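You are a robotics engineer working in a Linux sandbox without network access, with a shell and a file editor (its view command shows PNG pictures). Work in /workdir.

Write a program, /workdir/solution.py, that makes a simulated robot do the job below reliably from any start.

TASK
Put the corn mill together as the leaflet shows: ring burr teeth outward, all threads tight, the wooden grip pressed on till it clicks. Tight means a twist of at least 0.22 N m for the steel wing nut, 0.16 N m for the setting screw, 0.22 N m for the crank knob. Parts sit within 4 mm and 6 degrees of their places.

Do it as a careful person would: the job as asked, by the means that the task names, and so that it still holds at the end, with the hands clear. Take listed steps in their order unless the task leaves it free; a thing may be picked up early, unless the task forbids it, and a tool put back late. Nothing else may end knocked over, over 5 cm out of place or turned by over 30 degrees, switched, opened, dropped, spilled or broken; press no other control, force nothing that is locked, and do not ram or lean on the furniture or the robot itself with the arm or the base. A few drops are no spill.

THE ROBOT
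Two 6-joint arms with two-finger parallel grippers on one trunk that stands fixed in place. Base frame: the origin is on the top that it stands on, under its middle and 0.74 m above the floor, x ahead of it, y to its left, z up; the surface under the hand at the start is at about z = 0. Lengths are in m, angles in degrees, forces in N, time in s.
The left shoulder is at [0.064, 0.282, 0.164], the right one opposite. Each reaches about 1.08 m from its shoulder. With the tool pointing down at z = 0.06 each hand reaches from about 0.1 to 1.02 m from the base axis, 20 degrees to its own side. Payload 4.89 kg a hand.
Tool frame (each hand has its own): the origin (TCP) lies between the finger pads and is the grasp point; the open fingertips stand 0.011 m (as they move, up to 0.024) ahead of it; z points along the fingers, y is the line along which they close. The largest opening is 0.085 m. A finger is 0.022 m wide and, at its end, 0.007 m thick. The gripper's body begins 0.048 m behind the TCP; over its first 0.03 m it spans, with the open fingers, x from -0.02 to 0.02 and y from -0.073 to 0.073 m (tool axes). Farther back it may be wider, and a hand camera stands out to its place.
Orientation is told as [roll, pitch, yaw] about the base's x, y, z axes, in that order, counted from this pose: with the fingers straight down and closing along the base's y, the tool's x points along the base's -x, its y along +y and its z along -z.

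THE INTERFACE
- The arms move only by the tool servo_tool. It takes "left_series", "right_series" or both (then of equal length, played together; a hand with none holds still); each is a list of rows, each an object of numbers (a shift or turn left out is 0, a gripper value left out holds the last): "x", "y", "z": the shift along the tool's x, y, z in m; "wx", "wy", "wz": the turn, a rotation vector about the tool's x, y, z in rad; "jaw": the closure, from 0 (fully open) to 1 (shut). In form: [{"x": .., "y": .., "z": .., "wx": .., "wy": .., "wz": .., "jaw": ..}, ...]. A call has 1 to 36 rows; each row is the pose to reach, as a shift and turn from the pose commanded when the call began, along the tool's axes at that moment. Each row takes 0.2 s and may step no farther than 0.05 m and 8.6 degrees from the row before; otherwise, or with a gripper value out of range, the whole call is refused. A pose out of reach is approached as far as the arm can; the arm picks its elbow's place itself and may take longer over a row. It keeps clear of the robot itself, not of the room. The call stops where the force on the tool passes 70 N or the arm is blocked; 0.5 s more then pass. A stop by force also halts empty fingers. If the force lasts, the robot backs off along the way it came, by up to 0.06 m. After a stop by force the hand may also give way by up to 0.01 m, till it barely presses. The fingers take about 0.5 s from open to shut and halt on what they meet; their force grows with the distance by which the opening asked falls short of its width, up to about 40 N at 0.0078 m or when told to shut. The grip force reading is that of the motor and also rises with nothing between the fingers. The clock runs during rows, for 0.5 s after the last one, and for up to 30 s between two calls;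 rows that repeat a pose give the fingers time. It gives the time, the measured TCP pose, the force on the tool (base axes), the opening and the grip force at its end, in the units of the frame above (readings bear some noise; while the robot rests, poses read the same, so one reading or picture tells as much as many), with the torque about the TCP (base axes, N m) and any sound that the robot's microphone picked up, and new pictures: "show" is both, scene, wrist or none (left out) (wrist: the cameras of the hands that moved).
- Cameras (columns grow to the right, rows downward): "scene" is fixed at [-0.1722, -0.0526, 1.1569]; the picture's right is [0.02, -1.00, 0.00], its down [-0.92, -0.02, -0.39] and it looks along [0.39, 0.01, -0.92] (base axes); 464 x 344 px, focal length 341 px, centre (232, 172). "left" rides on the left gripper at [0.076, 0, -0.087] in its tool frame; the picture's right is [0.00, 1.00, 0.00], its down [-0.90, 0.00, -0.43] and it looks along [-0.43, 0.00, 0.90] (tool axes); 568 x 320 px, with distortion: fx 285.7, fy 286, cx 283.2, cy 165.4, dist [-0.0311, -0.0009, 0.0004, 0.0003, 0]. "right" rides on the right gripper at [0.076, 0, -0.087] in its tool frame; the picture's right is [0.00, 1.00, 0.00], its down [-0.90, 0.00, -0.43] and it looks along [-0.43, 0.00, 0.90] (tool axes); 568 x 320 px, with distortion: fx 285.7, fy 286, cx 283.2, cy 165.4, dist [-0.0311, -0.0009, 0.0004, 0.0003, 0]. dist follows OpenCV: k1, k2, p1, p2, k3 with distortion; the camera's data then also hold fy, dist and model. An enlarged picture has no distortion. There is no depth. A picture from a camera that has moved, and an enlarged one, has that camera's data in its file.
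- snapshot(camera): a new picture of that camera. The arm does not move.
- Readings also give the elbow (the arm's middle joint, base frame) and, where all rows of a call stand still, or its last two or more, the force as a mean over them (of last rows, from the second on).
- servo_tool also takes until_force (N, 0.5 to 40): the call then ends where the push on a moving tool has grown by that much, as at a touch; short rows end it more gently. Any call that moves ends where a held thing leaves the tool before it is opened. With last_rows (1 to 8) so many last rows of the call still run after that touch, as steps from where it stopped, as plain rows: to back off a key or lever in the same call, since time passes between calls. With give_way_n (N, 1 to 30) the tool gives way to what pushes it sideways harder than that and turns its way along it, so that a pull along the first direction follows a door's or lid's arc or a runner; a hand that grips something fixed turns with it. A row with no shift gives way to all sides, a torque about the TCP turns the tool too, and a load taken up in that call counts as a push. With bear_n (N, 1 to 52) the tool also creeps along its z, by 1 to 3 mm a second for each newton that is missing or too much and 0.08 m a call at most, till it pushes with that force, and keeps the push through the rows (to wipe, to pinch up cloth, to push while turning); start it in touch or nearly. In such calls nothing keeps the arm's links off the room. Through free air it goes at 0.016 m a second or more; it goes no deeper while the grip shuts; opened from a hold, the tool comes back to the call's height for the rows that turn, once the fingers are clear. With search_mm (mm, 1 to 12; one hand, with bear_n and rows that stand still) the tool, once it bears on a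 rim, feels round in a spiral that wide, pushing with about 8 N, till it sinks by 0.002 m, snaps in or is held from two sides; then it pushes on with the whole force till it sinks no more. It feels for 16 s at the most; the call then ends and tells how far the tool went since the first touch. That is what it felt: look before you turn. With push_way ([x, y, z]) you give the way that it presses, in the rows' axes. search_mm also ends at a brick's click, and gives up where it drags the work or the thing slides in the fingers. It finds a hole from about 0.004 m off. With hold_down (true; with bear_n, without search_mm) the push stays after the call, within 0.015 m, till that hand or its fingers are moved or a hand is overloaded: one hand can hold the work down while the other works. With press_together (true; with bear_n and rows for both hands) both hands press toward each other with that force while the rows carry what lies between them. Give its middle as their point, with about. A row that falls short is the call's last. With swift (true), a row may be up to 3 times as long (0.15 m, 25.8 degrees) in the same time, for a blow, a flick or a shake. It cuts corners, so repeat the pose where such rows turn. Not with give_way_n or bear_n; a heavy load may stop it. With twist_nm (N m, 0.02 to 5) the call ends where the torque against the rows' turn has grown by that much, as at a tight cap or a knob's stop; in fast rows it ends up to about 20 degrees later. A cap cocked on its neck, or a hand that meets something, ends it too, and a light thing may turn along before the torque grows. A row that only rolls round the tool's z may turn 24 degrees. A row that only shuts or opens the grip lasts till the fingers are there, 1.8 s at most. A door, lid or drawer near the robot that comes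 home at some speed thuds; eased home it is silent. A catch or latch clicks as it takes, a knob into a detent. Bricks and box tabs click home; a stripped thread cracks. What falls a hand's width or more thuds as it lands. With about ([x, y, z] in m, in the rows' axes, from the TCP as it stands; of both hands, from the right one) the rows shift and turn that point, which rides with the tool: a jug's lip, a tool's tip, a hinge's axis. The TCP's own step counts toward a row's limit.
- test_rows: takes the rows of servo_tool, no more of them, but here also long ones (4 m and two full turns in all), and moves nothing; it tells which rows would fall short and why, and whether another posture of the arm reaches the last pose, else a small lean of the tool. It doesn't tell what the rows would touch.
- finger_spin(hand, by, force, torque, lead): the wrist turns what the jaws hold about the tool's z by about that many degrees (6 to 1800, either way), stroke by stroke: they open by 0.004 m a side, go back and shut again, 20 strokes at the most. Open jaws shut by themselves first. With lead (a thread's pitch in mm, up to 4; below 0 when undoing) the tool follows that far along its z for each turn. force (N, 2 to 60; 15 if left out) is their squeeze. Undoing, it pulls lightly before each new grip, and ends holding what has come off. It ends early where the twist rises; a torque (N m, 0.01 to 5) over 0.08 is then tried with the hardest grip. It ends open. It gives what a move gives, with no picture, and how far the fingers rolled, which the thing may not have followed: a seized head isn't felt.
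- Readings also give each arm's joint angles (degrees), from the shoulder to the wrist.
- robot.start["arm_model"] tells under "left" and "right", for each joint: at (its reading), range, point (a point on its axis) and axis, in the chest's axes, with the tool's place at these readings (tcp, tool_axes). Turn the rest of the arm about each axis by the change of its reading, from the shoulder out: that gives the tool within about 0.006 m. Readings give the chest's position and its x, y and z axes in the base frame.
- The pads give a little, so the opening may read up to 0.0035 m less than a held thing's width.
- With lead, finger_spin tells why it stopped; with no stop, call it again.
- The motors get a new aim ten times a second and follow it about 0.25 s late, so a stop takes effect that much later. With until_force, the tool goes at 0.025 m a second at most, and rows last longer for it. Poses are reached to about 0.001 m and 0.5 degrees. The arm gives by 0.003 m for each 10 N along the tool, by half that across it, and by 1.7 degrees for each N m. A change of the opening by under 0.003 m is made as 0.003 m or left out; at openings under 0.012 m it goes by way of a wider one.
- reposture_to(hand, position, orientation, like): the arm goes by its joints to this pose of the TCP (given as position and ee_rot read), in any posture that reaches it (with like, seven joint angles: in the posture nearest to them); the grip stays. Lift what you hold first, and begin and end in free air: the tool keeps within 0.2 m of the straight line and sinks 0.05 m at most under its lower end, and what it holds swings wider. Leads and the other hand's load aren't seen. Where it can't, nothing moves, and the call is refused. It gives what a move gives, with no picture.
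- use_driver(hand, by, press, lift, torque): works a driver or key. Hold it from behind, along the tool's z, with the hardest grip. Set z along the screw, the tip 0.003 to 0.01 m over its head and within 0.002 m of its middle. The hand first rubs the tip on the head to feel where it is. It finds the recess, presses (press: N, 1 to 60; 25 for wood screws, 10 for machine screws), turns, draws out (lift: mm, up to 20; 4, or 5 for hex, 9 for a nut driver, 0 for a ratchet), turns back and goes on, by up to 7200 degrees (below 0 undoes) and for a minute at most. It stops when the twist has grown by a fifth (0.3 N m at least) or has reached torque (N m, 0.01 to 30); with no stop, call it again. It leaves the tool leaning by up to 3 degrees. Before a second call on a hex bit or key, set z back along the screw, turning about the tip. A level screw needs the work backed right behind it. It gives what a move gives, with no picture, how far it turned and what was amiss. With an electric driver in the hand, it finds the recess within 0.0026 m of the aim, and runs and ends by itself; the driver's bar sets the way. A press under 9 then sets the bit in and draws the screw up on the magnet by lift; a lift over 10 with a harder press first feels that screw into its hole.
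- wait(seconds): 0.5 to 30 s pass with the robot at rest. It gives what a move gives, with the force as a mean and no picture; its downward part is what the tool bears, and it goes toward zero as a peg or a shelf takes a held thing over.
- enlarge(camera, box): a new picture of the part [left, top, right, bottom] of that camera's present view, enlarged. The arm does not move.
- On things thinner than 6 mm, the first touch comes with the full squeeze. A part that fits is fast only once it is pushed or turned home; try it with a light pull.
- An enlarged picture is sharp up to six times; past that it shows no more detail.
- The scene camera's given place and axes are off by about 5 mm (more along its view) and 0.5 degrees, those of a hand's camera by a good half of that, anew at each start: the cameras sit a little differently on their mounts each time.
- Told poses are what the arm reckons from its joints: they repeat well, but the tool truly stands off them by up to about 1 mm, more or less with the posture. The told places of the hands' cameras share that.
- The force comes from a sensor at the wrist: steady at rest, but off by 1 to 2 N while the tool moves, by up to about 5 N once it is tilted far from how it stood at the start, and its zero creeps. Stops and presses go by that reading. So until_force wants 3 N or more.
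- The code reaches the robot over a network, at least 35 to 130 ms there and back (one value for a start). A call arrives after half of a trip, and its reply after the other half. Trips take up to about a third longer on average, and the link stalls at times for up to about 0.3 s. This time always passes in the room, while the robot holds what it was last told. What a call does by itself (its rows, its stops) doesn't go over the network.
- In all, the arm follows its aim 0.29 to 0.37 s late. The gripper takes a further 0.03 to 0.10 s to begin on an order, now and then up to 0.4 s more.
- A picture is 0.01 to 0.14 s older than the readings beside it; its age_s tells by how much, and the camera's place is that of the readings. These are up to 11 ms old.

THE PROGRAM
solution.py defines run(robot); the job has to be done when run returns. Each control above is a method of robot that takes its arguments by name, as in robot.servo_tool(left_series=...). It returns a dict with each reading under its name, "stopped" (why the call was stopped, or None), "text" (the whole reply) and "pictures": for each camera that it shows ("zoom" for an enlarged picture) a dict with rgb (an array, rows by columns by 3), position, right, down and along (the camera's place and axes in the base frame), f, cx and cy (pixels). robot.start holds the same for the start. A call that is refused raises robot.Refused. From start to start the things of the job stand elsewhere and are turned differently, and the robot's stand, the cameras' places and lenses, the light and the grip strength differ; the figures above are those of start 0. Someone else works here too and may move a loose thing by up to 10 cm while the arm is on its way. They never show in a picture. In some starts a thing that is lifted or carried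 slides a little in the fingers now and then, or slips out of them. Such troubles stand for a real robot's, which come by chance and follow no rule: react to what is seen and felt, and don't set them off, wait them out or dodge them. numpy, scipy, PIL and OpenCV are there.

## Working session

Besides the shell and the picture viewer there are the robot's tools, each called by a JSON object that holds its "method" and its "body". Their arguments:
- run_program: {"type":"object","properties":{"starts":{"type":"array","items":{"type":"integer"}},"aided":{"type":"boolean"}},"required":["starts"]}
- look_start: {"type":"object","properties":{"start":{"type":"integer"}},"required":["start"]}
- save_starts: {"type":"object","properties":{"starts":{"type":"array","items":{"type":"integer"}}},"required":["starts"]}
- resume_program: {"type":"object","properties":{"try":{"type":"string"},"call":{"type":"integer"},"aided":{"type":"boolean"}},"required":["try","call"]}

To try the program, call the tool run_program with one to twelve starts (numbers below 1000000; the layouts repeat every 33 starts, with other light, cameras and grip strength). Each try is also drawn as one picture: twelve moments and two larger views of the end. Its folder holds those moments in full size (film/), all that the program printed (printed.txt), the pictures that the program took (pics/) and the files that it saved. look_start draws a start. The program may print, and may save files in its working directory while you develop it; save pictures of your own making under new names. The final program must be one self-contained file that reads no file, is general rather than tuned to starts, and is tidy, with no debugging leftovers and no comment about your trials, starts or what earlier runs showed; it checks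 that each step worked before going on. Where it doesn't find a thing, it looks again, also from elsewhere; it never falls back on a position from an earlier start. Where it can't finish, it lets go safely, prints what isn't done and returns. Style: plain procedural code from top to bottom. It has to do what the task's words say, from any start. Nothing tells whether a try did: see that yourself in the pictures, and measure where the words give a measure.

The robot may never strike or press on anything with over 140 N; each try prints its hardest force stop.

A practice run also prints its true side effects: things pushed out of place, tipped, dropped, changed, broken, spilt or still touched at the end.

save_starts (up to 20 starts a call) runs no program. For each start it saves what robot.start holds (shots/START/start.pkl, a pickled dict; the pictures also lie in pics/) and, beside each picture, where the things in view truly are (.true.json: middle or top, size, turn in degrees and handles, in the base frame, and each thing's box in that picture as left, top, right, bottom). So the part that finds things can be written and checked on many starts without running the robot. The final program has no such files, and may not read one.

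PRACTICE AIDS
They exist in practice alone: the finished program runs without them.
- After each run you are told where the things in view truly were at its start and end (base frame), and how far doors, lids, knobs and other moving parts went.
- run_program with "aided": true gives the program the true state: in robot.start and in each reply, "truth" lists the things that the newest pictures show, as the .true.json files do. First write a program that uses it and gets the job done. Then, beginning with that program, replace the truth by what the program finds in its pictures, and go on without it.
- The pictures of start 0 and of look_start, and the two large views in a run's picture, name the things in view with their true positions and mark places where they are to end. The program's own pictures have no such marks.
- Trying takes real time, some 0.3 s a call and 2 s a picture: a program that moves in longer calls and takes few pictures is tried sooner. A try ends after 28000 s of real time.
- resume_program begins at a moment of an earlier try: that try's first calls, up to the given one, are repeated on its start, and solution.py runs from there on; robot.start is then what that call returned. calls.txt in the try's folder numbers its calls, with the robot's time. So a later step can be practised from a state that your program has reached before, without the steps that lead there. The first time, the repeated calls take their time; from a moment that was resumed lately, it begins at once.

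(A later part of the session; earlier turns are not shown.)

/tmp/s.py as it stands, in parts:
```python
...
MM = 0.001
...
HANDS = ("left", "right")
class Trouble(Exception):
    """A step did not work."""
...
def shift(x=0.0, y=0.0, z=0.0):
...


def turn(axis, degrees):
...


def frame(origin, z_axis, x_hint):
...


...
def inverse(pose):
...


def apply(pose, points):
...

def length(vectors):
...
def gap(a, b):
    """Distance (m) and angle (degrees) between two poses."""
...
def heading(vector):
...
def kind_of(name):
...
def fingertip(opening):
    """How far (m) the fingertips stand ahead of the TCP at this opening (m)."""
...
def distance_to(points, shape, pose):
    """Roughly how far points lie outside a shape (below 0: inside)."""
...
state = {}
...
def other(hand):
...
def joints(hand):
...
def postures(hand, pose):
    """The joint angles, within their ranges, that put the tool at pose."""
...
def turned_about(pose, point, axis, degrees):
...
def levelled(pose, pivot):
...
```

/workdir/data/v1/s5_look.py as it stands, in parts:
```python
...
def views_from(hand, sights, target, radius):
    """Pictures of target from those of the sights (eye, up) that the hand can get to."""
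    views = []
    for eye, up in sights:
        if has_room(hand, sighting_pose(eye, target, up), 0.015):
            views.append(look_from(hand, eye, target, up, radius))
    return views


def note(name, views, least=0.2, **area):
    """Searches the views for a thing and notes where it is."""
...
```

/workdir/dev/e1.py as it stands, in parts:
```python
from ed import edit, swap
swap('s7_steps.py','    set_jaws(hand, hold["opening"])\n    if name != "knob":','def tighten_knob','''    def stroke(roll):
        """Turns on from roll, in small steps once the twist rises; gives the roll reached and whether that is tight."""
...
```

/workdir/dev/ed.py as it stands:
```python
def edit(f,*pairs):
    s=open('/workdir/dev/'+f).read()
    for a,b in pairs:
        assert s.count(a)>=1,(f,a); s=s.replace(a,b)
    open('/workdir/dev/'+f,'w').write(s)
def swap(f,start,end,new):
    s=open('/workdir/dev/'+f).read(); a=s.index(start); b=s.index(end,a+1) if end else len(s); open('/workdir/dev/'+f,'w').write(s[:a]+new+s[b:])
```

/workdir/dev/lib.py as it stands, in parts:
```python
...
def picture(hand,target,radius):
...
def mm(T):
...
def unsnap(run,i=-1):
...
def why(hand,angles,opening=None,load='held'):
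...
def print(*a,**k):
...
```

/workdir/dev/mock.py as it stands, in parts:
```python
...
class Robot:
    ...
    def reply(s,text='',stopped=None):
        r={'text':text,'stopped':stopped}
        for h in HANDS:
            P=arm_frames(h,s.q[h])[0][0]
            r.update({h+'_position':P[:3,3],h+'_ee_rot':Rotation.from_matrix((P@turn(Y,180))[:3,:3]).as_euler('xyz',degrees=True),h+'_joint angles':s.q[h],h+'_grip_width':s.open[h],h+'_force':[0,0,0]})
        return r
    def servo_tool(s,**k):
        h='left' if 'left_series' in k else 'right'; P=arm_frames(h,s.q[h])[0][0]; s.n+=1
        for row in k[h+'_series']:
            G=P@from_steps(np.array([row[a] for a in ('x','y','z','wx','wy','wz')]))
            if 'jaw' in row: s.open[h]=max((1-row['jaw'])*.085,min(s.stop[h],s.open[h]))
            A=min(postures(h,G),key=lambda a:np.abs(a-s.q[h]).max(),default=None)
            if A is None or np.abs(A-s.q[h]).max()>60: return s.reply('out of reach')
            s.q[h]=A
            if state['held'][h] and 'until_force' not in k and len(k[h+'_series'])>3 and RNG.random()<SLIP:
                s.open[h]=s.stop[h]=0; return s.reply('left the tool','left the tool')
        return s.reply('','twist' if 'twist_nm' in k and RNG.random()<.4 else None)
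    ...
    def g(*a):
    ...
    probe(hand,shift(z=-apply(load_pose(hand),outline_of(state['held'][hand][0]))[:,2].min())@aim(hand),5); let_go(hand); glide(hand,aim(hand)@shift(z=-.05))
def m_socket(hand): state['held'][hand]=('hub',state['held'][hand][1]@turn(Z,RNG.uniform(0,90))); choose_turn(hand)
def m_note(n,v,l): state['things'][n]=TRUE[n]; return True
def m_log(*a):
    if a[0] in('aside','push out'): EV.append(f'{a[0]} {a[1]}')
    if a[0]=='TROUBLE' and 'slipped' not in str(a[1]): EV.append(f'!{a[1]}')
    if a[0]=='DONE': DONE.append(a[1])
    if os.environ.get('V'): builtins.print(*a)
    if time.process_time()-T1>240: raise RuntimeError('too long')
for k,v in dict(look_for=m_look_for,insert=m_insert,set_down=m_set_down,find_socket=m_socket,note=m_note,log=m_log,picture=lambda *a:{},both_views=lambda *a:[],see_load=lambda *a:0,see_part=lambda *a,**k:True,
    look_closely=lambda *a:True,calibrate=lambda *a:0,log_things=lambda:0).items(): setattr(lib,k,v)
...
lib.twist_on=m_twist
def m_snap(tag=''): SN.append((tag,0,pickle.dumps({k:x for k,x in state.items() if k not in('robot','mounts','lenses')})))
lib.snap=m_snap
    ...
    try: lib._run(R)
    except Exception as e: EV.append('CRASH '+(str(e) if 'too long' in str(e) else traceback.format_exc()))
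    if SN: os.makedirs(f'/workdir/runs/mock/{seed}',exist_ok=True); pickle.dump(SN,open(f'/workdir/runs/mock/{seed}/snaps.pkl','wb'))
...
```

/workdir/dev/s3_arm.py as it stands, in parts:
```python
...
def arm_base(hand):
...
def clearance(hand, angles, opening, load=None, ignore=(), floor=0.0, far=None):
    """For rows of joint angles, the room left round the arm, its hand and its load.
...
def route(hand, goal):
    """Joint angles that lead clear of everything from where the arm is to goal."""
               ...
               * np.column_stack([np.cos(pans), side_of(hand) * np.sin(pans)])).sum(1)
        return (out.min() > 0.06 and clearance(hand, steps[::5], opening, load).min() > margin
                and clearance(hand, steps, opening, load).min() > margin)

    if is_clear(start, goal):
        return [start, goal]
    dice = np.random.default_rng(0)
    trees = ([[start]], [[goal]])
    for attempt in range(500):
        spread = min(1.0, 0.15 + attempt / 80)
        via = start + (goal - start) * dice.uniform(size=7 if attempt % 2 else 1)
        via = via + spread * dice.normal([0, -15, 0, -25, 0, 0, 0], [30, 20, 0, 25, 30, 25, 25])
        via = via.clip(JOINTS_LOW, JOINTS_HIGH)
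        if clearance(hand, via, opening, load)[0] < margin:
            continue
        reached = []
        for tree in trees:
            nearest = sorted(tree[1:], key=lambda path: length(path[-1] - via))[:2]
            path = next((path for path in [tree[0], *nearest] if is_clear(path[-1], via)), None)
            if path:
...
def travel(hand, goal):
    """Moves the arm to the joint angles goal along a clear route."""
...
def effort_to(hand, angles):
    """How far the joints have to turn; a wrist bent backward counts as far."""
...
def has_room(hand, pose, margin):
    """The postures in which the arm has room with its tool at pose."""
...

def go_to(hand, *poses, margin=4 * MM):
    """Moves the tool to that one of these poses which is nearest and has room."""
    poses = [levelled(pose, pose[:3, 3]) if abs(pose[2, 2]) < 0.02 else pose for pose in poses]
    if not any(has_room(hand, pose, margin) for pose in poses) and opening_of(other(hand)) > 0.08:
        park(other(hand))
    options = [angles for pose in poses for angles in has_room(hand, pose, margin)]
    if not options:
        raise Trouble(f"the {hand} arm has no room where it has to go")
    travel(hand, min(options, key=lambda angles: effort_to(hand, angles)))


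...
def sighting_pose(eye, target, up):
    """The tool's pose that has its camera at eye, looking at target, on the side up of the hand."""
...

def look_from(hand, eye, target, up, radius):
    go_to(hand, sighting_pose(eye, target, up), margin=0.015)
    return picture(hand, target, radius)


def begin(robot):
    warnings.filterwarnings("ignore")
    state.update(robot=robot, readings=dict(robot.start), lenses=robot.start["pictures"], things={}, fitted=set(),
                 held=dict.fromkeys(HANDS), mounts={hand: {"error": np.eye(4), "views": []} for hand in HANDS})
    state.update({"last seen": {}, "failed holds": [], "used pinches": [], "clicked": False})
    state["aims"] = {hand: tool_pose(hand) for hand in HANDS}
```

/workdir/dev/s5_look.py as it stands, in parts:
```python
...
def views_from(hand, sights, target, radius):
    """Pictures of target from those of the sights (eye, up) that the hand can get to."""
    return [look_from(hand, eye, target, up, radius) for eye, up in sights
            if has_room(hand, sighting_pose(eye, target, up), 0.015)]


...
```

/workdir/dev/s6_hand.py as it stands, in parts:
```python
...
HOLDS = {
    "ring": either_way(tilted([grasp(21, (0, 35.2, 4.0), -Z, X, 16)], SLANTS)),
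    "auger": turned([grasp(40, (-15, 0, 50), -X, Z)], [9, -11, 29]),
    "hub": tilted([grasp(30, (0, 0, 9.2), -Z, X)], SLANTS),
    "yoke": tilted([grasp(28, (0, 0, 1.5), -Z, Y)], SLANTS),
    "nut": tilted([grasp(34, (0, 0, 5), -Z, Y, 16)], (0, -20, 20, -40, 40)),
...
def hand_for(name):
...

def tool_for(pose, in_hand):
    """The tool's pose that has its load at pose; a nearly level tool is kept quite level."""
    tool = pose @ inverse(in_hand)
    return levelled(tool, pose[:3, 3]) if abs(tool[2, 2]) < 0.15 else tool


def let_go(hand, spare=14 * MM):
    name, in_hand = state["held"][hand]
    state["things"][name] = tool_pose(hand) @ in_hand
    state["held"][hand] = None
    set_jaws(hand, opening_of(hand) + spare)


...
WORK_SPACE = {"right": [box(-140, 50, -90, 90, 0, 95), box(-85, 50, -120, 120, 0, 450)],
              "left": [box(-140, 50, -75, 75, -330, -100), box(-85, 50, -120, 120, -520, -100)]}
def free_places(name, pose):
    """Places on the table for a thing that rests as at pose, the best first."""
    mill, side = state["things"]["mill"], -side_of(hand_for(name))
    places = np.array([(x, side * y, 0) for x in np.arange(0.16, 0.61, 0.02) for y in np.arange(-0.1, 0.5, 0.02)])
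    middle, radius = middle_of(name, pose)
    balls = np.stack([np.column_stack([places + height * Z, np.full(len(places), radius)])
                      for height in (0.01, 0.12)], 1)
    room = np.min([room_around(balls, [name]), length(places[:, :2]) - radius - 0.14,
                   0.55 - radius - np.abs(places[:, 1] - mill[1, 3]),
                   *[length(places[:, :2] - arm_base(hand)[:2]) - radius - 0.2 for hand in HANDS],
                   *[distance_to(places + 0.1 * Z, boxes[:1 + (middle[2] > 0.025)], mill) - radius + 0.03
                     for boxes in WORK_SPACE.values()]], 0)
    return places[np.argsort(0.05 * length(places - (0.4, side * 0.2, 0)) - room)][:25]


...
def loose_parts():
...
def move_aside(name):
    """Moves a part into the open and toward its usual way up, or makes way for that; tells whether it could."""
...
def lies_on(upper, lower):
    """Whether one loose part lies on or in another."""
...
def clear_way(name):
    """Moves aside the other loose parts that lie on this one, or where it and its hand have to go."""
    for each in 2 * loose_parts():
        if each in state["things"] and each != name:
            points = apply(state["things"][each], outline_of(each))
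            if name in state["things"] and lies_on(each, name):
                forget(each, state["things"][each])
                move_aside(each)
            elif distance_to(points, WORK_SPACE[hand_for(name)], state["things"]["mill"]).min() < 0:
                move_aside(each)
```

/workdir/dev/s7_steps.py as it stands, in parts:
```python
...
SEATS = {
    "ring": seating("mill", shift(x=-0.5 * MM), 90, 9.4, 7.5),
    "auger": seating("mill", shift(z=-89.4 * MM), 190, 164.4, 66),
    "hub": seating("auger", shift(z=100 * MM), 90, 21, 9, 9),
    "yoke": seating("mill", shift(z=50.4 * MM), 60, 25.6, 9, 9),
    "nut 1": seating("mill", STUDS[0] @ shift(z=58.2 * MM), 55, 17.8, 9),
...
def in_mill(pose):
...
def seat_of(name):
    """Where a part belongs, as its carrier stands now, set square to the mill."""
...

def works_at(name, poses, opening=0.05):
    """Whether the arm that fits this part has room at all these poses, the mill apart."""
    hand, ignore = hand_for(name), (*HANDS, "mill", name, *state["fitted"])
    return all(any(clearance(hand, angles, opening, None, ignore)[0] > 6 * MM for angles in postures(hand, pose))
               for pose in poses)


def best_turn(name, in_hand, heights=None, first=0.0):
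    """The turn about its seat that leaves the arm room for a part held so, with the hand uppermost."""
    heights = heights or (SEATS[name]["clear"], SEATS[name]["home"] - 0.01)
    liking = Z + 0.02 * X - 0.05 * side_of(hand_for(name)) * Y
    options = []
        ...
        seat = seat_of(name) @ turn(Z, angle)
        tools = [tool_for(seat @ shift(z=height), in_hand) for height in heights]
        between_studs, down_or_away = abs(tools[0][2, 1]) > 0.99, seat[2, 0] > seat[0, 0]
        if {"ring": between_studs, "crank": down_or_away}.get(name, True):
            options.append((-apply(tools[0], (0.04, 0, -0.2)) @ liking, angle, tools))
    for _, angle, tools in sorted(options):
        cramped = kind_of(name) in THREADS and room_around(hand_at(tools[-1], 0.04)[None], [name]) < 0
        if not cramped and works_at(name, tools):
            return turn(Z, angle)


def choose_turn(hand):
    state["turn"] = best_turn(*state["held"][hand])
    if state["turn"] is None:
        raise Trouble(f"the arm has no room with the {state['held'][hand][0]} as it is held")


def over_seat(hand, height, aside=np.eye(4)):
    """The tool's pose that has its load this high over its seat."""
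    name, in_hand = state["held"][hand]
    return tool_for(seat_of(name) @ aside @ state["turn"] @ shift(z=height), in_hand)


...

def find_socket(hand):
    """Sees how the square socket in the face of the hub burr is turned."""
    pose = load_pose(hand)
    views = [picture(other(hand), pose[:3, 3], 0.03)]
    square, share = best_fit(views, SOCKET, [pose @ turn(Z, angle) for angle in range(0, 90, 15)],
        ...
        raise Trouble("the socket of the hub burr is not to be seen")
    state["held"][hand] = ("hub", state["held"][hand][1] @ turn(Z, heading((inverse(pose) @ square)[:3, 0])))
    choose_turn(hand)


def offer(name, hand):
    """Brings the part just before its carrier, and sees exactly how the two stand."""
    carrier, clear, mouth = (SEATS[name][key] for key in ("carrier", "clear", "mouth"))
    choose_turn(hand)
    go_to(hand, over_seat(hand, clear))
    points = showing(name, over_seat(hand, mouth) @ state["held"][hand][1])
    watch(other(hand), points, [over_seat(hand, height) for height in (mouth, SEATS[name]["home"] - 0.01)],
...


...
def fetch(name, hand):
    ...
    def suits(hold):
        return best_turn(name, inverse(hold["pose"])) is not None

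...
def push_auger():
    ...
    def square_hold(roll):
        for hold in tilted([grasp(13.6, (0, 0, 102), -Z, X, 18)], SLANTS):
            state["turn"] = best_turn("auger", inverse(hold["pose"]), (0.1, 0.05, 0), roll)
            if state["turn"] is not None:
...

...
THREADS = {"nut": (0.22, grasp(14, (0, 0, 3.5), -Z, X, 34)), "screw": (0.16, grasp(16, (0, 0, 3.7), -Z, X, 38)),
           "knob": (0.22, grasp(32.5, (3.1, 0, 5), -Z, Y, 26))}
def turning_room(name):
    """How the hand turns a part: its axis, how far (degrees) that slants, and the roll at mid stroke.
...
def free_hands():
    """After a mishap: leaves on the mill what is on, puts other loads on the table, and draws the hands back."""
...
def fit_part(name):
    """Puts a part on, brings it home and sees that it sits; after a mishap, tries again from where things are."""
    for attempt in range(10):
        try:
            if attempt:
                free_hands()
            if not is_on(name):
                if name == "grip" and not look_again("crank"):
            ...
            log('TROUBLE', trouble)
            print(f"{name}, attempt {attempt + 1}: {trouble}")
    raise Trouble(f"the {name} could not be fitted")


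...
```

```bash
cd /workdir/dev && grep -n "tool_for" s*.py && python - <<'E'
from ed import edit, swap
swap('s6_hand.py','def tool_for(','def let_go(','')
edit('s7_steps.py',
('''def best_turn(name,''','''def tool_for(name, in_hand, seat, height):
    """The tool's pose that has a part this high over seat; with a nearly straight wrist it is kept quite level."""
    def exact(height):
        return seat @ shift(z=height) @ inverse(in_hand)

    straight = any(abs(angles[5]) < 15 for each in (0, 0.09) for angles in postures(hand_for(name), exact(each)))
    if abs(exact(0)[2, 2]) < (0.15 if straight else 0.02):
        return levelled(exact(height), apply(seat, height * Z))
    return exact(height)


def best_turn(name,'''),
('tool_for(seat @ shift(z=height), in_hand)','tool_for(name, in_hand, seat, height)'),
('tool_for(seat_of(name) @ aside @ state["turn"] @ shift(z=height), in_hand)','tool_for(name, in_hand, seat_of(name) @ aside @ state["turn"], height)'),
('''            options.append((-apply(tools[0], (0.04, 0, -0.2)) @ liking, angle, tools))
''','''            askew = gap(tools[0] @ in_hand, seat)[1]
            options.append((0.01 * askew - apply(tools[0], (0.04, 0, -0.2)) @ liking, angle, tools))
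'''))
edit('mock.py',("h+'_force':[0,0,0]","h+'_force':[0,0,0],h+'_moment':[0,0,0]"),('see_part=lambda *a,**k:True','see_part=m_see'),
("def m_note(","""def m_see(n,*a,**k):
    o=inverse(seat_of(n))@state['things'][n]; state['things'][n]=seat_of(n)@shift(z=o[2,3])@turn(Z,heading(o[:3,0])); return True
def m_note("""),("traceback.format_exc()","traceback.format_exc()[-500:]"))
E
export OMP_NUM_THREADS=1 OPENBLAS_NUM_THREADS=1; (timeout 560 python mock.py 0 25 > /tmp/m1.txt &  timeout 560 python mock.py 25 50 > /tmp/m2.txt; wait); cat /tmp/m1.txt /tmp/m2.txt | cut -c1-330
```

```text
s6_hand.py:211:def tool_for(pose, in_hand):
s7_steps.py:160:        tools = [tool_for(seat @ shift(z=height), in_hand) for height in heights]
s7_steps.py:179:    return tool_for(seat_of(name) @ aside @ state["turn"] @ shift(z=height), in_hand)
0 OK [ 0.35 -0.07] 21s aside yoke; aside grip; aside hopper
1 OK [0.34 0.1 ] 20s aside screw; aside nut 2; aside hopper
2 OK [ 0.32 -0.06] 24s !the right hand has met something; aside hopper; aside grip
3 OK [ 0.31 -0.08] 21s aside auger x2; aside screw; aside hopper
4 OK [ 0.37 -0.01] 16s aside auger; aside knob; aside hopper
5 OK [0.36 0.06] 16s aside nut 2; aside hopper
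6 OK [ 0.34 -0.05] 21s aside auger; aside hub; aside knob; aside hopper
7 OK [0.35 0.08] 19s aside hopper; aside auger
8 FAIL nut 1 [0.33 0.11] 77s !the right arm finds no clear way x10; !the nut 1 could not be fitted
9 OK [ 0.37 -0.06] 19s !the right hand has met something; aside hopper; aside grip
10 OK [ 0.37 -0.08] 19s aside knob; aside grip
11 FAIL nut 2 [ 0.31 -0.01] 39s aside yoke; !nut 2 insert short x10; !the nut 2 could not be fitted
12 OK [0.32 0.1 ] 22s aside auger; aside hub; aside grip; aside hopper
13 OK [0.37 0.07] 21s aside auger; aside grip; aside hopper
14 OK [ 0.36 -0.05] 20s aside knob; aside hopper; aside crank
15 FAIL crank [0.35 0.06] 12s aside auger x2; aside grip; !the arm has no room to put the crank on x10; !the crank could not be fitted
16 OK [ 0.34 -0.03] 19s aside auger; aside nut 2; aside hopper
17 OK [ 0.36 -0.1 ] 15s aside knob; aside grip
18 OK [0.33 0.04] 23s aside knob; aside hopper; aside crank; aside grip x2
19 FAIL ring [0.33 0.09] 4s !the left arm finds no clear way
20 OK [ 0.32 -0.02] 23s aside knob; aside hopper
21 OK [0.36 0.01] 20s aside auger; aside grip; aside hopper; aside crank; aside grip
22 OK [ 0.33 -0.09] 19s aside nut 1; aside hopper
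23 OK [0.35 0.02] 16s aside hopper
25 FAIL nut 2 [ 0.32 -0.13] 24s aside yoke; !the arm has no room with the hub as it is held; !the arm has no room to turn the nut 2 x10; !the nut 2 could not be fitted
26 OK [ 0.34 -0.08] 20s aside auger; aside knob; aside hopper; aside crank
27 FAIL crank [ 0.35 -0.06] 11s !the arm has no room to put the crank on x10; !the crank could not be fitted
28 OK [0.36 0.08] 18s !the right hand has met something; aside hopper
29 OK [ 0.31 -0.01] 21s aside hopper; aside knob; aside crank
30 OK [ 0.32 -0.03] 22s aside auger; aside screw; aside hopper; aside grip
31 OK [ 0.37 -0.12] 17s aside yoke; aside screw; aside hopper; aside knob; aside grip
32 FAIL nut 2 [0.32 0.01] 33s !the right hand has met something; !nut 2 insert short x10; !the nut 2 could not be fitted
33 OK [0.34 0.  ] 21s !the right hand has met something; aside knob; aside hopper
34 OK [0.31 0.08] 20s aside auger; aside knob; aside grip; aside hopper; aside grip
35 OK [ 0.33 -0.02] 20s aside hopper; !the left hand has met something x2
36 OK [ 0.32 -0.04] 19s aside hopper; aside knob
37 OK [0.35 0.03] 19s aside auger; aside nut 1; aside hopper
38 OK [ 0.34 -0.07] 26s !the right hand has met something; aside screw; aside hopper
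39 OK [ 0.34 -0.  ] 34s aside yoke; aside nut 2; aside hopper
40 OK [0.36 0.03] 19s aside auger; aside yoke; aside screw; aside hopper; aside crank; aside grip x2
41 OK [0.37 0.05] 24s aside nut 1; aside screw; aside hopper; aside crank
42 OK [ 0.36 -0.03] 22s aside nut 2; aside hopper
43 OK [ 0.35 -0.12] 20s aside auger; aside screw; aside hopper
44 OK [ 0.31 -0.07] 20s aside nut 2; aside knob
45 OK [ 0.35 -0.01] 30s aside nut 1; aside nut 2; aside hopper; aside screw; aside grip x2
46 OK [ 0.37 -0.12] 21s aside yoke; aside grip; aside hopper
47 OK [0.36 0.05] 21s aside yoke; aside screw; aside grip; aside hopper
48 OK [0.33 0.01] 17s aside grip; aside hopper; aside grip
49 OK [0.33 0.01] 19s aside nut 1; aside hopper; aside grip
```

```bash
cd /workdir/dev; python - <<'E'
from ed import edit
edit('mock.py',("def m_snap(tag=''): SN.append(","""_route=lib.route
def m_route(h,g): state['goal']=(h,g); return _route(h,g)
lib.route=m_route
def m_snap(tag=''): state['stack']=[f'{f.name}:{f.lineno}' for f in traceback.extract_stack()[2:-2]]; SN.append("""),
("return s.reply('out of reach')","state['short']=(h,s.q[h],A,G); return s.reply('out of reach')"))
E
export OMP_NUM_THREADS=1 OPENBLAS_NUM_THREADS=1; (python mock.py 8,19,2,9 - >/dev/null & python mock.py 11,32,28,35,33 - > /dev/null; wait); python - <<'E'
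from lib import *
for s in (8,19):
    unsnap(f'mock/{s}',0); h,g=state['goal']; print(s,state['stack'],h,joints(h).round(),why(h,joints(h)),'->',g.round(),why(h,g),'other',joints(other(h)).round(),state['things'].get('hopper',np.eye(4))[:3,3])
for s in (11,32,2,9,28,35,33):
    unsnap(f'mock/{s}',0); h,q,A,G=state['short']; print(s,state['stack'],h,q.round(1),None if A is None else A.round(1),G[:3,2])
for s in (15,27):
    unsnap(f'mock/{s}',0); print(s,'auger roll',heading(in_mill(state['things']['auger'])[:3,0]))
    for hold in HOLDS['crank']:
        for ang in range(0,360,90):
            seat=seat_of('crank')@turn(Z,ang)
            if seat[2,0]>seat[0,0]:
                print('  ',ang,(-seat[:3,0]).round(2),[[why('left',a,.05,None) for a in postures('left',tool_for('crank',inverse(hold['pose']),seat,z))] for z in (.065,-.006)])
E
```

```text
8 ['fit_part:559', 'put_on:303', 'fetch:293', 'g:59', 'take:191', 'travel:368', 'm_route:86', 'route:214'] right [  8.  12.   0. 140.  62. -10.  90.] yoke 48 block 56 floor 56 -> [ 64.  31.   0. 103.  13. -98.   5.] mill 5 other 17 ring 19 other [-45. -20.   0.  85.  65.  90.  -0.] [0.3245 0.3897 0.    ]
19 ['survey:65', 'views_from:15', 'look_from:440', 'go_to:398', 'travel:368', 'm_route:86', 'route:214'] left [20.  4.  0. 78. 61. 83. 19.] hopper 60 mill 60 leaflet 60 -> [-46. -28.   0. 125.  51.  55.  29.] hopper 60 mill 60 leaflet 60 other [-45. -20.   0.  85.  65.  90.  -0.] [0.1357 0.1931 0.    ]
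11 ['fit_part:559', 'put_on:310', 'm_insert:68'] right [-15.9 -22.7   0.  154.9  84.4  29.5  54.2] [ -14.7   29.3    0.   142.5  -54.5  -28.6 -124.1] [-0.1118  0.9372 -0.3304]
32 ['fit_part:559', 'put_on:304', 'offer:225', 'settle:337', 'glide:330'] right [  -6.4   -2.4    0.   154.8  118.6   14.  -109.2] [ -5.3  34.1   0.  131.6 -44.3 -13.4  74.8] [-0.0246  0.9793 -0.2008]
2 ['fit_part:559', 'put_on:304', 'offer:225', 'settle:337', 'glide:330'] right [-29.5 -20.8   0.  154.7  85.9  28.2   4.1] None [ 0.1286  0.9398 -0.3165]
9 ['fit_part:559', 'put_on:304', 'offer:225', 'settle:337', 'glide:330'] right [-21.3  -2.4   0.  149.6  89.   17.2 168.5] [-20.3  41.4   0.  135.4 -59.6 -16.3  -9.5] [ 0.1131  0.9813 -0.1557]
28 ['fit_part:559', 'put_on:304', 'offer:225', 'settle:337', 'glide:330'] right [  5.3  38.6   0.  145.6 229.2  13.1 -84.6] [  6.2  19.7   0.  123.8  11.  -13.7  98.1] [ 0.0689  0.9847 -0.1601]
35 ['fit_part:559', 'put_on:304', 'offer:225', 'settle:337', 'glide:330'] left [-31.6 -27.9   0.  154.8  79.   34.   39.6] [ -30.4   26.4    0.   144.5  -55.7  -33.1 -138.9] [ 0.0814 -0.9238 -0.3742]
33 ['fit_part:559', 'put_on:304', 'offer:225', 'settle:337', 'glide:330'] right [-16.9  -2.1   0.  149.3  89.2  17.1 168.6] [-15.9  41.4   0.  135.  -59.8 -16.2  -9.4] [ 0.0399  0.987  -0.1555]
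15 auger roll 1.2713025396523204e-14
   0 [ 0. -0. -1.] [['auger 49 other 50 crank 51'], ['under -29 mill 15 other 15']]
   270 [ 1.   -0.04  0.  ] [['under 27 other 35 auger 49'], ['under -44 other 15 mill 15']]
   0 [ 0. -0. -1.] [[], []]
   270 [ 1.   -0.04  0.  ] [['under 27 other 35 auger 49'], ['under -44 other 15 mill 15']]
   0 [ 0. -0. -1.] [['floor -32 crank 39 other 52'], ['under -35 floor -32 mill 15']]
   270 [ 1.   -0.04  0.  ] [['under -29 other 37 auger 53'], ['under -60 other -12 mill 15']]
27 auger roll 1.5488610237726524e-13
   0 [ 0. -0. -1.] [['under 0 auger 49 floor 56'], ['mill 15 auger 20 floor 56']]
   270 [ 1.   -0.09  0.  ] [['under 7 auger 49 hopper 60'], ['mill 15 auger 20 hopper 60']]
   0 [ 0. -0. -1.] [[], []]
   270 [ 1.   -0.09  0.  ] [['under 7 auger 49 hopper 60'], ['mill 15 auger 20 hopper 60']]
   0 [ 0. -0. -1.] [['floor -32 under 3 auger 53'], ['floor -32 mill 15 auger 20']]
   270 [ 1.   -0.09  0.  ] [['under 28 auger 53 hopper 60'], ['mill 15 auger 20 hopper 60']]
```

```bash
cd /workdir/dev && grep -n "works_at" s*.py && python - <<'E'
from ed import edit, swap
swap('s7_steps.py','def works_at(','def tool_for(','''def posture_for(name, poses, opening=0.05):
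    """A posture from which the arm that fits this part passes through poses with room, the mill apart; or None."""
    hand, ignore = hand_for(name), (*HANDS, "mill", name, *state["fitted"])
    for start in sorted(postures(hand, poses[0]), key=lambda angles: effort_to(hand, angles)):
        path = [start]
        for pose in poses[1:]:
            path += [angles for angles in postures(hand, pose) if np.abs(angles - path[-1]).max() < 60]
        if len(path) == len(poses) and clearance(hand, path, opening, None, ignore).min() > 6 * MM:
            return start


def works_at(name, poses, opening=0.05):
    return posture_for(name, poses, opening) is not None


def heights_for(name):
    return np.linspace(SEATS[name]["clear"], SEATS[name]["home"] - 0.01, 7)


''')
edit('s7_steps.py',
('''def best_turn(name, in_hand, heights=None, first=0.0):''','''def best_turn(name, in_hand, heights, first=0.0):'''),
('''    heights = heights or (SEATS[name]["clear"], SEATS[name]["home"] - 0.01)
''',''),
('''    state["turn"] = best_turn(*state["held"][hand])
    if state["turn"] is None:
        raise Trouble(f"the arm has no room with the {state['held'][hand][0]} as it is held")
''','''    """Brings the load in line with its seat, clear of the mill and turned as it will go on."""
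    name, in_hand = state["held"][hand]
    state["turn"] = best_turn(name, in_hand, heights_for(name))
    if state["turn"] is None:
        raise Trouble(f"the arm has no room with the {name} as it is held")
    poses = [over_seat(hand, height) for height in heights_for(name)]
    go_to(hand, poses[0], like=posture_for(name, poses))
'''),
('def choose_turn(hand):','def line_up(hand):'),
('''[:3, 0])))
    choose_turn(hand)
''','''[:3, 0])))
'''),
('''    carrier, clear, mouth = (SEATS[name][key] for key in ("carrier", "clear", "mouth"))
    choose_turn(hand)
    go_to(hand, over_seat(hand, clear))
''','''    carrier, mouth = SEATS[name]["carrier"], SEATS[name]["mouth"]
    line_up(hand)
'''),
('''        find_socket(hand)
        go_to(hand, over_seat(hand, clear))
''','''        find_socket(hand)
    if name == "hub" or not works_at(name, [over_seat(hand, height) for height in heights_for(name)]):
        line_up(hand)
'''),
('(0.1, 0.05, 0), roll)','np.linspace(0.1, 0, 6), roll)'),
('best_turn(name, inverse(hold["pose"])) is not None','best_turn(name, inverse(hold["pose"]), heights_for(name)) is not None'),
('''    for attempt in range(10):
        try:
            if attempt:
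                free_hands()
''','''    troubles = []
    while len(troubles) < 10:
        try:
            if troubles:
                free_hands()
            if name in loose_parts() and troubles[1:] and troubles[-1] == troubles[-2]:
                move_aside(name)
'''),
('''            print(f"{name}, attempt {attempt + 1}: {trouble}")
''','''            troubles.append(str(trouble))
            print(f"{name}, attempt {len(troubles)}: {trouble}")
'''))
edit('s3_arm.py',
('''def go_to(hand, *poses, margin=4 * MM):
    """Moves the tool to that one of these poses which is nearest and has room."""''','''def go_to(hand, *poses, margin=4 * MM, like=None):
    """Moves the tool to the nearest of these poses that has room, in a posture like the one given, if any."""'''),
('''    travel(hand, min(options, key=lambda angles: effort_to(hand, angles)))
''','''    travel(hand, min(options, key=lambda angles: effort_to(hand, angles) if like is None else length(angles - like)))
'''))
edit('s5_look.py',
('''    return [look_from(hand, eye, target, up, radius) for eye, up in sights
            if has_room(hand, sighting_pose(eye, target, up), 0.015)]
''','''    views = []
    for eye, up in sights:
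        with suppress(Trouble):
            if has_room(hand, sighting_pose(eye, target, up), 0.015):
                go_to(hand, sighting_pose(eye, target, up), margin=0.015)
                views.append(picture(hand, target, radius))
    return views
'''))
swap('s3_arm.py','def look_from(','def begin(','')
edit('s6_hand.py',
('''            elif distance_to(points, WORK_SPACE[hand_for(name)], state["things"]["mill"]).min() < 0:
''','''            elif under_shoulder or distance_to(points, WORK_SPACE[hand_for(name)], state["things"]["mill"]).min() < 0:
'''),
('''            if name in state["things"] and lies_on(each, name):
''','''            under_shoulder = (length(points - arm_base(hand_for(name))) < 0.26)[points[:, 2] > 0.07].any()
            if name in state["things"] and lies_on(each, name):
'''),
('- radius - 0.2 for hand','- radius - 0.21 for hand'))
edit('mock.py',('; choose_turn(hand)',''))
E
export OMP_NUM_THREADS=1 OPENBLAS_NUM_THREADS=1; (python mock.py 8,19,2,9,15,27 - > /tmp/m1.txt & python mock.py 11,32,28,35,33,25 - > /tmp/m2.txt; wait); cat /tmp/m1.txt /tmp/m2.txt | cut -c1-400; python - <<'E'
from lib import *
unsnap('mock/25',-1); M0=state['things']['mill']; T0={k:inverse(M0)@v for k,v in state['things'].items() if k in('mill','leaflet','block',*state['fitted'])}
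for n in ('nut 2',):
  for yaw in (-7,0,7):
    print(n,yaw)
    for x in (.305,.32,.34,.37):
        row=[]
        for y in (-.135,-.11,-.08,-.05,0,.05,.11):
            M=shift(x,y)@turn(Z,yaw)@frame((0,0,.135),-Y,Z); state['things']={k:M@v for k,v in T0.items()}
            try: row.append('%2d/%3d'%turning_room(n)[1:])
            except Trouble: row.append('  --  ')
        print('   ',x,*row)
E
```

```text
s7_steps.py:146:def works_at(name, poses, opening=0.05):
s7_steps.py:178:        if not cramped and works_at(name, tools):
s7_steps.py:266:    angles = list(takewhile(lambda angle: works_at(state["held"]["left"][0], [swung(aim("left"), angle)]),
s7_steps.py:368:                    if works_at("grip", [shift(*0.07 * seat[:3, 2]) @ press], 0)])
s7_steps.py:397:        if (works_at(name, [poses[4] @ shift(z=-0.035), *poses], hold["opening"])
8 FAIL nut 1 [0.33 0.11] 112s !the right arm finds no clear way x2; aside nut 1; !the left arm finds no clear way x8; !the nut 1 could not be fitted
19 FAIL nut 1 [0.33 0.09] 37s aside yoke; !the right arm finds no clear way x2; aside ring; !the arm has no room to turn the nut 1 x10; !the nut 1 could not be fitted
2 FAIL nut 1 [ 0.32 -0.06] 17s !the arm has no room to turn the nut 1 x10; !the nut 1 could not be fitted
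9 FAIL nut 1 [ 0.37 -0.06] 14s !the arm has no room to turn the nut 1 x10; !the nut 1 could not be fitted
15 FAIL nut 1 [0.35 0.06] 14s aside auger x2; !the arm has no room to turn the nut 1 x10; !the nut 1 could not be fitted
27 FAIL nut 1 [ 0.35 -0.06] 16s !the arm has no room to turn the nut 1 x10; !the nut 1 could not be fitted
11 FAIL nut 1 [ 0.31 -0.01] 19s aside yoke; !the arm has no room to turn the nut 1 x10; !the nut 1 could not be fitted
32 FAIL nut 1 [0.32 0.01] 16s !the arm has no room to turn the nut 1 x10; !the nut 1 could not be fitted
28 FAIL nut 1 [0.36 0.08] 16s !the arm has no room to turn the nut 1 x10; !the nut 1 could not be fitted
35 FAIL nut 1 [ 0.33 -0.02] 13s !the arm has no room to turn the nut 1 x10; !the nut 1 could not be fitted
33 FAIL nut 1 [0.34 0.  ] 13s !the arm has no room to turn the nut 1 x10; !the nut 1 could not be fitted
25 FAIL nut 1 [ 0.32 -0.13] 18s aside yoke; !the arm has no room with the hub as it is held; !the arm has no room to turn the nut 1 x10; !the nut 1 could not be fitted
nut 2 -7
    0.305   --     --     --     --     --     --     --  
    0.32   --     --     --     --     --     --     --  
    0.34   --     --     --     --     --     --     --  
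    0.37   --     --     --     --     --     --     --  
nut 2 0
    0.305   --     --     --     --     --     --     --  
    0.32   --     --     --     --     --     --     --  
    0.34   --     --     --     --     --     --     --  
    0.37   --     --     --     --     --     --     --  
nut 2 7
    0.305   --     --     --     --     --     --     --  
    0.32   --     --     --     --     --     --     --  
    0.34   --     --     --     --     --     --     --  
    0.37   --     --     --     --     --     --     --  
```

```bash
cd /workdir/dev && python - <<'E'
from ed import edit, swap
edit('s7_steps.py',('[poses[4] @ shift(z=-0.035), *poses]','[poses[4] @ shift(z=-0.035), poses[2], *poses]'))
E
cat > t_turn.py <<'E'
from lib import *
import sys
unsnap('038_start49',0); M0=state['things']['mill']; T0={k:inverse(M0)@v for k,v in state['things'].items() if k in('mill','leaflet','block',*state['fitted'])}
for n in sys.argv[1].split(','):
  state['fitted']=set(list(SEATS)[:list(SEATS).index(n)+1])
  print(n)
  for x in (.305,.32,.34,.37):
    row=[]
    for yaw in (-7,0,7):
        for y in ((-.135,-.11,-.08,-.04) if n!='knob' else (.04,.08,.11,.135)):
            M=shift(x,y)@turn(Z,yaw)@frame((0,0,.135),-Y,Z); state['things']={k:M@v for k,v in T0.items() if k in('mill','leaflet','block',*state['fitted'])}
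            try: row.append('%2d/%3d'%turning_room(n)[1:])
            except Trouble: row.append('  --  ')
        row.append('|')
    print('   ',x,*row)
E
export OMP_NUM_THREADS=1 OPENBLAS_NUM_THREADS=1; python t_turn.py "nut 2,knob";  python - <<'E'
from lib import *
for s,i in ((8,2),(19,1),(19,2)):
    print(unsnap(f'mock/{s}',i)[i]); h,g=state['goal']; print(s,state['stack'],h,joints(h).round(),why(h,joints(h)),'->',g.round(),why(h,g),'other',joints(other(h)).round(),state['things'].get('hopper',np.eye(4))[:3,3],state['things']['nut 1'][:3,3])
E
```

```text
nut 2
    0.305   --     --     --   22/ 50 |   --   26/ 50 22/ 50 15/ 50 | 18/ 50 18/ 50 15/ 50  6/ 50 |
    0.32   --     --   26/ 50 18/ 50 | 22/ 50 22/ 50 18/ 50  9/ 50 | 12/ 50 12/ 50  9/ 50  0/ 50 |
    0.34 26/ 50 26/ 50 22/ 50  9/ 50 | 18/ 50 15/ 50 12/ 50  0/ 50 |  6/ 50  6/ 50  2/ 50  0/  0 |
    0.37 18/ 50 15/ 50  9/ 50  2/  0 |  9/ 50  6/ 50  0/ 50  0/  0 |  0/ 50  0/  0  0/  0  0/  0 |
knob
    0.305  0/  0  0/  0  0/  0  0/  0 |  1/-50  6/-50 12/  0 12/  0 | 18/-25 22/-25 26/  0 26/  0 |
    0.32  0/  0  0/  0  0/  0  0/  0 |  0/-25  0/-50  2/-50  6/  0 |  9/-50 15/-50 18/  0 22/  0 |
    0.34  0/  0  0/  0  0/  0  0/  0 |  0/  0  0/-25  0/-25  0/  0 |  2/-50  6/-50  9/-25 12/  0 |
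    0.37  0/  0  0/  0  0/  0  0/  0 |  0/  0  0/  0  0/  0  0/  0 |  0/-25  0/-25  0/-25  0/-25 |
('the left arm finds no clear way', 0)Traceback (most recent call last):
  File "<stdin>", line 3, in <module>
KeyError: 'nut 1'
```

```bash
cd /workdir/dev && python - <<'E'
from lib import *
for s,i in ((8,2),(19,0),(19,1),(19,2)):
    print(unsnap(f'mock/{s}',i)[i]); h,g=state['goal']; print(s,state['stack'],h,joints(h).round(),why(h,joints(h)),'->',g.round(),why(h,g),'other',joints(other(h)).round(),state['things'].get('hopper',np.eye(4))[:3,3],state['things']['block'][:3,3])
E
```

```text
('the left arm finds no clear way', 0)
8 ['fit_part:572', 'move_aside:343', 'put_aside:259', 'travel:368', 'm_route:86', 'route:214'] left [  46.   13.    0.  132.  -21. -133.   70.] mill 29 self2 34 floor 38 -> [37. 47.  0. 71. 89. 53. 48.] floor 30 hopper 60 mill 60 other [-45. -20.   0.  85.  65.  90.   0.] [0.3245 0.3897 0.    ] [ 0.283  -0.2926 -0.0004]
('the left arm finds no clear way', 0)Traceback (most recent call last):
  File "<stdin>", line 3, in <module>
KeyError: 'block'
```

```bash
cd /workdir/dev && python - <<'E'
from ed import edit, swap
edit('s3_arm.py',
('''    for attempt in range(500):
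        spread = min(1.0, 0.15 + attempt / 80)
        via = start + (goal - start) * dice.uniform(size=7 if attempt % 2 else 1)
''','''    for attempt in range(900):
        spread = min(1.0, 0.15 + attempt / 80)
        via = start + (goal - start) * dice.uniform(size=7 if attempt % 2 else 1)
        if attempt > 100 and attempt % 3:
            smaller = min(trees, key=len)
            via, spread = smaller[dice.integers(len(smaller))][-1], 0.4
        if attempt == 400:
            margin = min(margin, 0.01)
'''))
E
export OMP_NUM_THREADS=1 OPENBLAS_NUM_THREADS=1; python - <<'E'
from lib import *
import time
for s in (8,19):
    tags=unsnap(f'mock/{s}'); seen=set()
    for i,(t,_) in enumerate(tags):
        unsnap(f'mock/{s}',i); h,g=state['goal']
        if 'clear way' not in t or tuple(g.round()) in seen: continue
        seen.add(tuple(g.round())); t0=time.time()
        try: r=route(h,g); print(s,i,h,len(r),np.array(r).round(),time.time()-t0)
        except Trouble: print(s,i,h,'fail',state['stack'],time.time()-t0)
E
```

```text
8 0 right fail ['fit_part:576', 'put_on:317', 'fetch:307', 'g:59', 'take:191', 'travel:368', 'm_route:86', 'route:214'] 8.527324199676514
8 2 left 5 [[  46.   13.    0.  132.  -21. -133.   70.]
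 [  42.  -14.    0.  139.  -32. -121.   62.]
 [  46.  -19.    0.  132.  -29. -123.   56.]
 [  52.  -20.    0.  113.  -14. -137.   66.]
 [  37.   47.    0.   71.   89.   53.   48.]] 2.3510563373565674
19 0 left fail ['survey:70', 'views_from:19', 'go_to:398', 'travel:368', 'm_route:86', 'route:214'] 8.912636995315552
19 1 right 6 [[ -45.  -20.    0.   85.   65.   90.    0.]
 [  40.   32.    0.   43.   97.   97.  -83.]
 [  45.   50.    0.   45.  119.   82.  -93.]
 [  47.   50.    0.   48.  103.   65.  -99.]
 [  61.   49.    0.   59.  101.   70. -101.]
 [  63.   44.    0.   66.  110.   90.  -86.]] 1.555903673171997
```

```bash
cd /workdir/dev && python - <<'E'
from ed import edit, swap
edit('s6_hand.py',
('''            under_shoulder = (length(points - arm_base(hand_for(name))) < 0.26)[points[:, 2] > 0.07].any()
''','''            under_shoulder = any((length(points[points[:, 2] > 0.07] - arm_base(hand)) < 0.26).any() for hand in HANDS)
'''))
E
export OMP_NUM_THREADS=1 OPENBLAS_NUM_THREADS=1; (python mock.py 50 100 > /tmp/m1.txt & python mock.py 100 130 0.008 > /tmp/m2.txt; wait); echo done
```

```text
Still running in the background as job /tmp/bash_jobs.1000/3c76df3f14e0 (pid 8207).
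```

```bash
grep -c OK /tmp/m1.txt /tmp/m2.txt; grep -hE "FAIL|!" /tmp/m1.txt | cut -c1-300; echo; cut -c1-420 /tmp/m2.txt | sed 's/aside /a./g; s/drop /D./g; s/push out /P./g'
```

```text
/tmp/m1.txt:49
/tmp/m2.txt:28
60 FAIL nut 2 [ 0.33 -0.13] 35s !the arm has no room with the hub as it is held; !the arm has no room to turn the nut 2 x10; !the nut 2 could not be fitted

100 OK [0.36 0.01] 17s a.screw; a.knob; a.hopper
101 OK [ 0.37 -0.05] 19s a.yoke; D.nut 2 119; a.hopper
102 OK [0.32 0.01] 20s a.hopper
103 OK [ 0.33 -0.08] 20s a.hopper; D.knob 56; D.knob 0; D.hopper 0 x2
104 OK [0.36 0.03] 19s a.hopper; a.knob; a.grip; D.crank 0
105 OK [0.35 0.11] 31s a.yoke; a.ring; D.hub 180; a.hub; D.hub 0; D.hub 180; a.hub; D.yoke nan; D.nut 1 0; D.nut 2 0; D.nut 2 94; a.screw; a.hopper; a.crank; D.crank 0; D.knob 0
106 OK [ 0.37 -0.13] 28s D.screw 90; a.grip; a.hopper; D.crank 156; a.crank x2; D.crank 156; a.crank x3
107 OK [ 0.35 -0.02] 22s a.hub; D.ring 0; D.hub 147; a.hub; D.hub 0; D.nut 2 94; a.nut 2; a.hopper
108 OK [0.36 0.02] 30s a.yoke; D.nut 2 94; a.crank; D.crank 156; a.hopper; a.crank; D.grip 90; D.hopper 0
109 OK [0.34 0.07] 33s a.hopper; D.yoke 0; D.nut 1 nan; D.crank 0 x2; a.grip x2; D.grip 90; a.grip x2; D.grip 90; D.hopper 64; D.hopper 0; a.hopper
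110 OK [ 0.37 -0.01] 21s a.nut 2; D.yoke 0; D.nut 1 94; D.nut 2 0 x2; D.screw 90; a.hopper; a.crank; a.grip
111 OK [ 0.32 -0.09] 31s a.hub; D.auger 90; a.auger; D.hub 0; D.nut 2 180; a.nut 2; a.hopper; D.knob 180; a.hopper; a.knob
112 OK [0.31 0.07] 26s a.auger; a.yoke; a.hopper; D.ring 0; D.yoke 0
113 FAIL nut 2 [ 0.31 -0.1 ] 27s D.ring 0; D.auger 90 x2; a.auger; !the arm has no room to turn the nut 2 x10; !the nut 2 could not be fitted
114 OK [ 0.36 -0.1 ] 21s a.hub; D.ring 180; a.ring x2; D.ring 0; D.nut 1 94; D.nut 1 0; a.knob; a.hopper; D.knob 0; D.hopper 180; a.hopper; D.hopper 0
115 OK [0.35 0.01] 16s D.nut 2 0; a.hopper; a.grip; D.hopper 0 x3
116 FAIL grip [0.32 0.08] 30s a.hopper; D.yoke 0; D.nut 1 0; D.nut 1 94; a.grip; !the left arm has no room where it has to go x10; !the grip could not be fitted
117 OK [ 0.37 -0.1 ] 21s a.hub; D.ring 0
118 OK [0.37 0.09] 22s a.hopper; D.yoke 104; a.yoke; D.nut 1 94; D.hopper 64
119 OK [0.37 0.04] 22s a.auger; D.nut 1 94; D.nut 2 180; a.nut 2; a.knob; a.hopper; a.grip; D.hopper 0
120 OK [ 0.36 -0.12] 22s a.nut 1; a.crank; a.hopper; a.auger; D.crank 156; a.crank
121 OK [ 0.35 -0.06] 26s D.ring 0 x2; D.hub 180; a.hub; D.hub 180; a.hub; D.nut 2 94; a.hopper; D.screw 90 x2; a.crank; D.crank nan
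122 OK [ 0.36 -0.09] 28s a.auger; a.hub; a.hopper; D.hub 180; a.hub; D.nut 1 0; D.nut 1 nan; D.nut 1 0; D.screw 106; a.grip; D.grip 90; a.hopper
123 OK [ 0.35 -0.12] 35s a.auger; a.yoke; D.yoke 0; a.yoke; D.yoke 0; D.nut 1 0; D.screw 106; a.knob; D.knob 56
124 OK [0.36 0.06] 18s D.hub 0; a.hopper; D.crank 0; D.crank 156; a.crank x2; D.grip 90; D.hopper 0
125 OK [ 0.36 -0.01] 20s a.hopper; D.knob 0; D.hopper 0
126 OK [0.31 0.1 ] 30s D.ring 0; a.hopper; D.grip 90; a.grip; D.grip 90; a.grip; D.hopper 64; a.hopper
127 OK [ 0.31 -0.08] 31s a.hopper; D.ring 0 x5; D.hub 0; D.nut 1 119; a.knob; a.grip
128 OK [ 0.35 -0.02] 20s D.ring 0; D.auger 90; D.screw 90 x2; a.hopper; D.grip 90
129 OK [ 0.33 -0.08] 19s a.hopper; D.grip 90; D.hopper 0
```

```bash
cd /workdir/dev && export OMP_NUM_THREADS=1 OPENBLAS_NUM_THREADS=1; python - <<'E'
from lib import *
unsnap('mock/116',0); print(state['stack'],heading(state['things']['mill'][:3,2])+90)
seat = frame(seat_of("grip")[:3, 3], seat_of("grip")[:3, 2], Z)
for yaw in (0,20,-20):
  for slope in (35,50,65):
    p=seat @ turn(X,yaw)@frame((0, 0, 0), apply(turn(Y, slope), -Z), X) @ shift(x=-11 * MM, z=-fingertip(0))
    print(yaw,slope,[[why('left',a,0) for a in postures('left',shift(*d*seat[:3,2])@p)] for d in (.105,.07)])
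for s in (60,113,25):
    unsnap(f'mock/{s}',-1); name='nut 2'; state['fitted'].add(name); print(s,state['things']['mill'][:2,3],heading(state['things']['mill'][:3,2])+90)
    hand, seat, hold = hand_for(name), seat_of(name), THREADS[kind_of(name)][1]
    upright = frame(seat[:3, 3], seat[:3, 2], Z) @ turn(Z, -heading(hold["pose"][:3, 0]))
    for d in range(0,360,30):
        for slant,middle in product(range(3,45,3),(0,25,-25,50,-50,70,-70)):
            ax=apply(turn(seat[:3,2],d),Z)
            axis = turned_about(upright, apply(seat, 10 * MM * Z), ax, slant) @ shift(z=0.2 * slant * MM)
            poses = [axis @ turn(Z, -roll) @ hold["pose"] for roll in middle + np.linspace(-0.55, 0.55, 9) * 180]
            if works_at(name, [poses[4] @ shift(z=-0.035), poses[2], *poses], hold["opening"]): print('  ',d,slant,middle,axis[:3,2].round(2)); break
E
grep -h turning /workdir/runs/03[2-8]_start*/log.txt | awk '{print $3,$(NF-1)}' | sort | uniq -c
```

```text
['fit_part:576', 'put_on:317', 'fetch:298', 'clear_way:370', 'move_aside:343', 'put_aside:259', 'travel:374', 'sweep:357', 'follow:307', 'servo:262', 'call:247'] 6.40049423205393
0 35 [['crank 19 self1 38 mill 60', 'crank 19 mill 24 leaflet 60'], ['crank -5 self1 34 floor 42', 'crank -5 mill 23 floor 42']]
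0 50 [['crank -5 floor 32 self1 34', 'crank -5 mill 23 floor 32'], ['crank -15 floor -3 mill 25']]
0 65 [['floor -25 crank -15 mill 13'], ['floor -60 crank -31 mill -15']]
20 35 [['crank 5 self1 35 mill 60', 'crank 5 mill 23 leaflet 60'], ['crank -5 mill 23 floor 28']]
20 50 [['crank -5 floor 21 mill 23'], ['crank -15 floor -14 mill 24']]
20 65 [['floor -33 crank -15 mill 7'], ['floor -68 crank -38 mill -19']]
-20 35 [['crank 5 self1 35 mill 60', 'crank 5 mill 23 leaflet 60'], ['crank -5 mill 23 floor 28']]
-20 50 [['crank -5 floor 21 mill 23'], ['crank -15 floor -14 mill 24']]
-20 65 [['floor -33 crank -15 mill 7'], ['floor -68 crank -38 mill -19']]
60 [ 0.3277 -0.1283] -6.233907575808871
   0 24 70 [ 0.31 -0.95  0.  ]
   30 30 50 [ 0.34 -0.91  0.25]
   60 42 25 [ 0.25 -0.78  0.58]
113 [ 0.3099 -0.098 ] -4.973321389676755
   0 24 70 [ 0.33 -0.95  0.  ]
   30 30 50 [ 0.36 -0.9   0.25]
   60 42 25 [ 0.27 -0.77  0.58]
25 [ 0.3163 -0.1349] -3.967621497520568
   0 27 70 [ 0.39 -0.92  0.  ]
   30 33 50 [ 0.41 -0.87  0.27]
     63 turning 0
     12 turning 1
      1 turning 12
      4 turning 2
      5 turning 3
      2 turning 6
      1 turning 9
```

```bash
cd /workdir/dev && export OMP_NUM_THREADS=1 OPENBLAS_NUM_THREADS=1; python - <<'E'
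from lib import *
unsnap('mock/116',-2); print(state['stack'],heading(in_mill(state['things']['crank'])[:3,0]),mm(inverse(seat_of('grip'))@state['things']['grip']))
seat = frame(seat_of("grip")[:3, 3], seat_of("grip")[:3, 2], Z)
for yaw in (0,20,-20):
  for slope in (35,50,65):
    p=seat @ turn(X,yaw)@frame((0, 0, 0), apply(turn(Y, slope), -Z), X) @ shift(x=-11 * MM, z=-fingertip(0))
    print(yaw,slope,[[why('left',a,0) for a in postures('left',shift(*d*seat[:3,2])@p)] for d in (.105,.07)])
E
```

```text
['fit_part:577', 'bring_home:505', 'pg:64', 'press_grip:381', 'go_to:402'] 1.2817720865672782e-15 (0.00 0.00 17.00 | -0.00 0.00 45.00)
0 35 [['self1 -18 grip 17 floor 22'], ['grip -12 self1 -11 floor 22']]
0 50 [['self1 -11 grip 17 floor 26'], ['grip -12 self1 -10 crank 26']]
0 65 [['self1 0 grip 17 floor 31'], ['grip -12 self1 11 knob 17']]
20 35 [[], []]
20 50 [[], []]
20 65 [['self1 -39 grip 15 floor 31'], ['self1 -19 grip -12 knob 17']]
-20 35 [['grip 15 floor 22 self1 36'], ['grip -12 floor 22 crank 23', 'grip -12 floor 22 crank 23']]
-20 50 [['grip 15 floor 26 self1 29', 'grip 15 floor 26 self1 29'], ['grip -12 crank 23 floor 26', 'grip -12 crank 23 floor 26']]
-20 65 [['grip 15 floor 31 self1 33', 'grip 15 floor 31 self1 33'], ['grip -12 knob 18 crank 23', 'grip -12 knob 18 crank 23']]
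```

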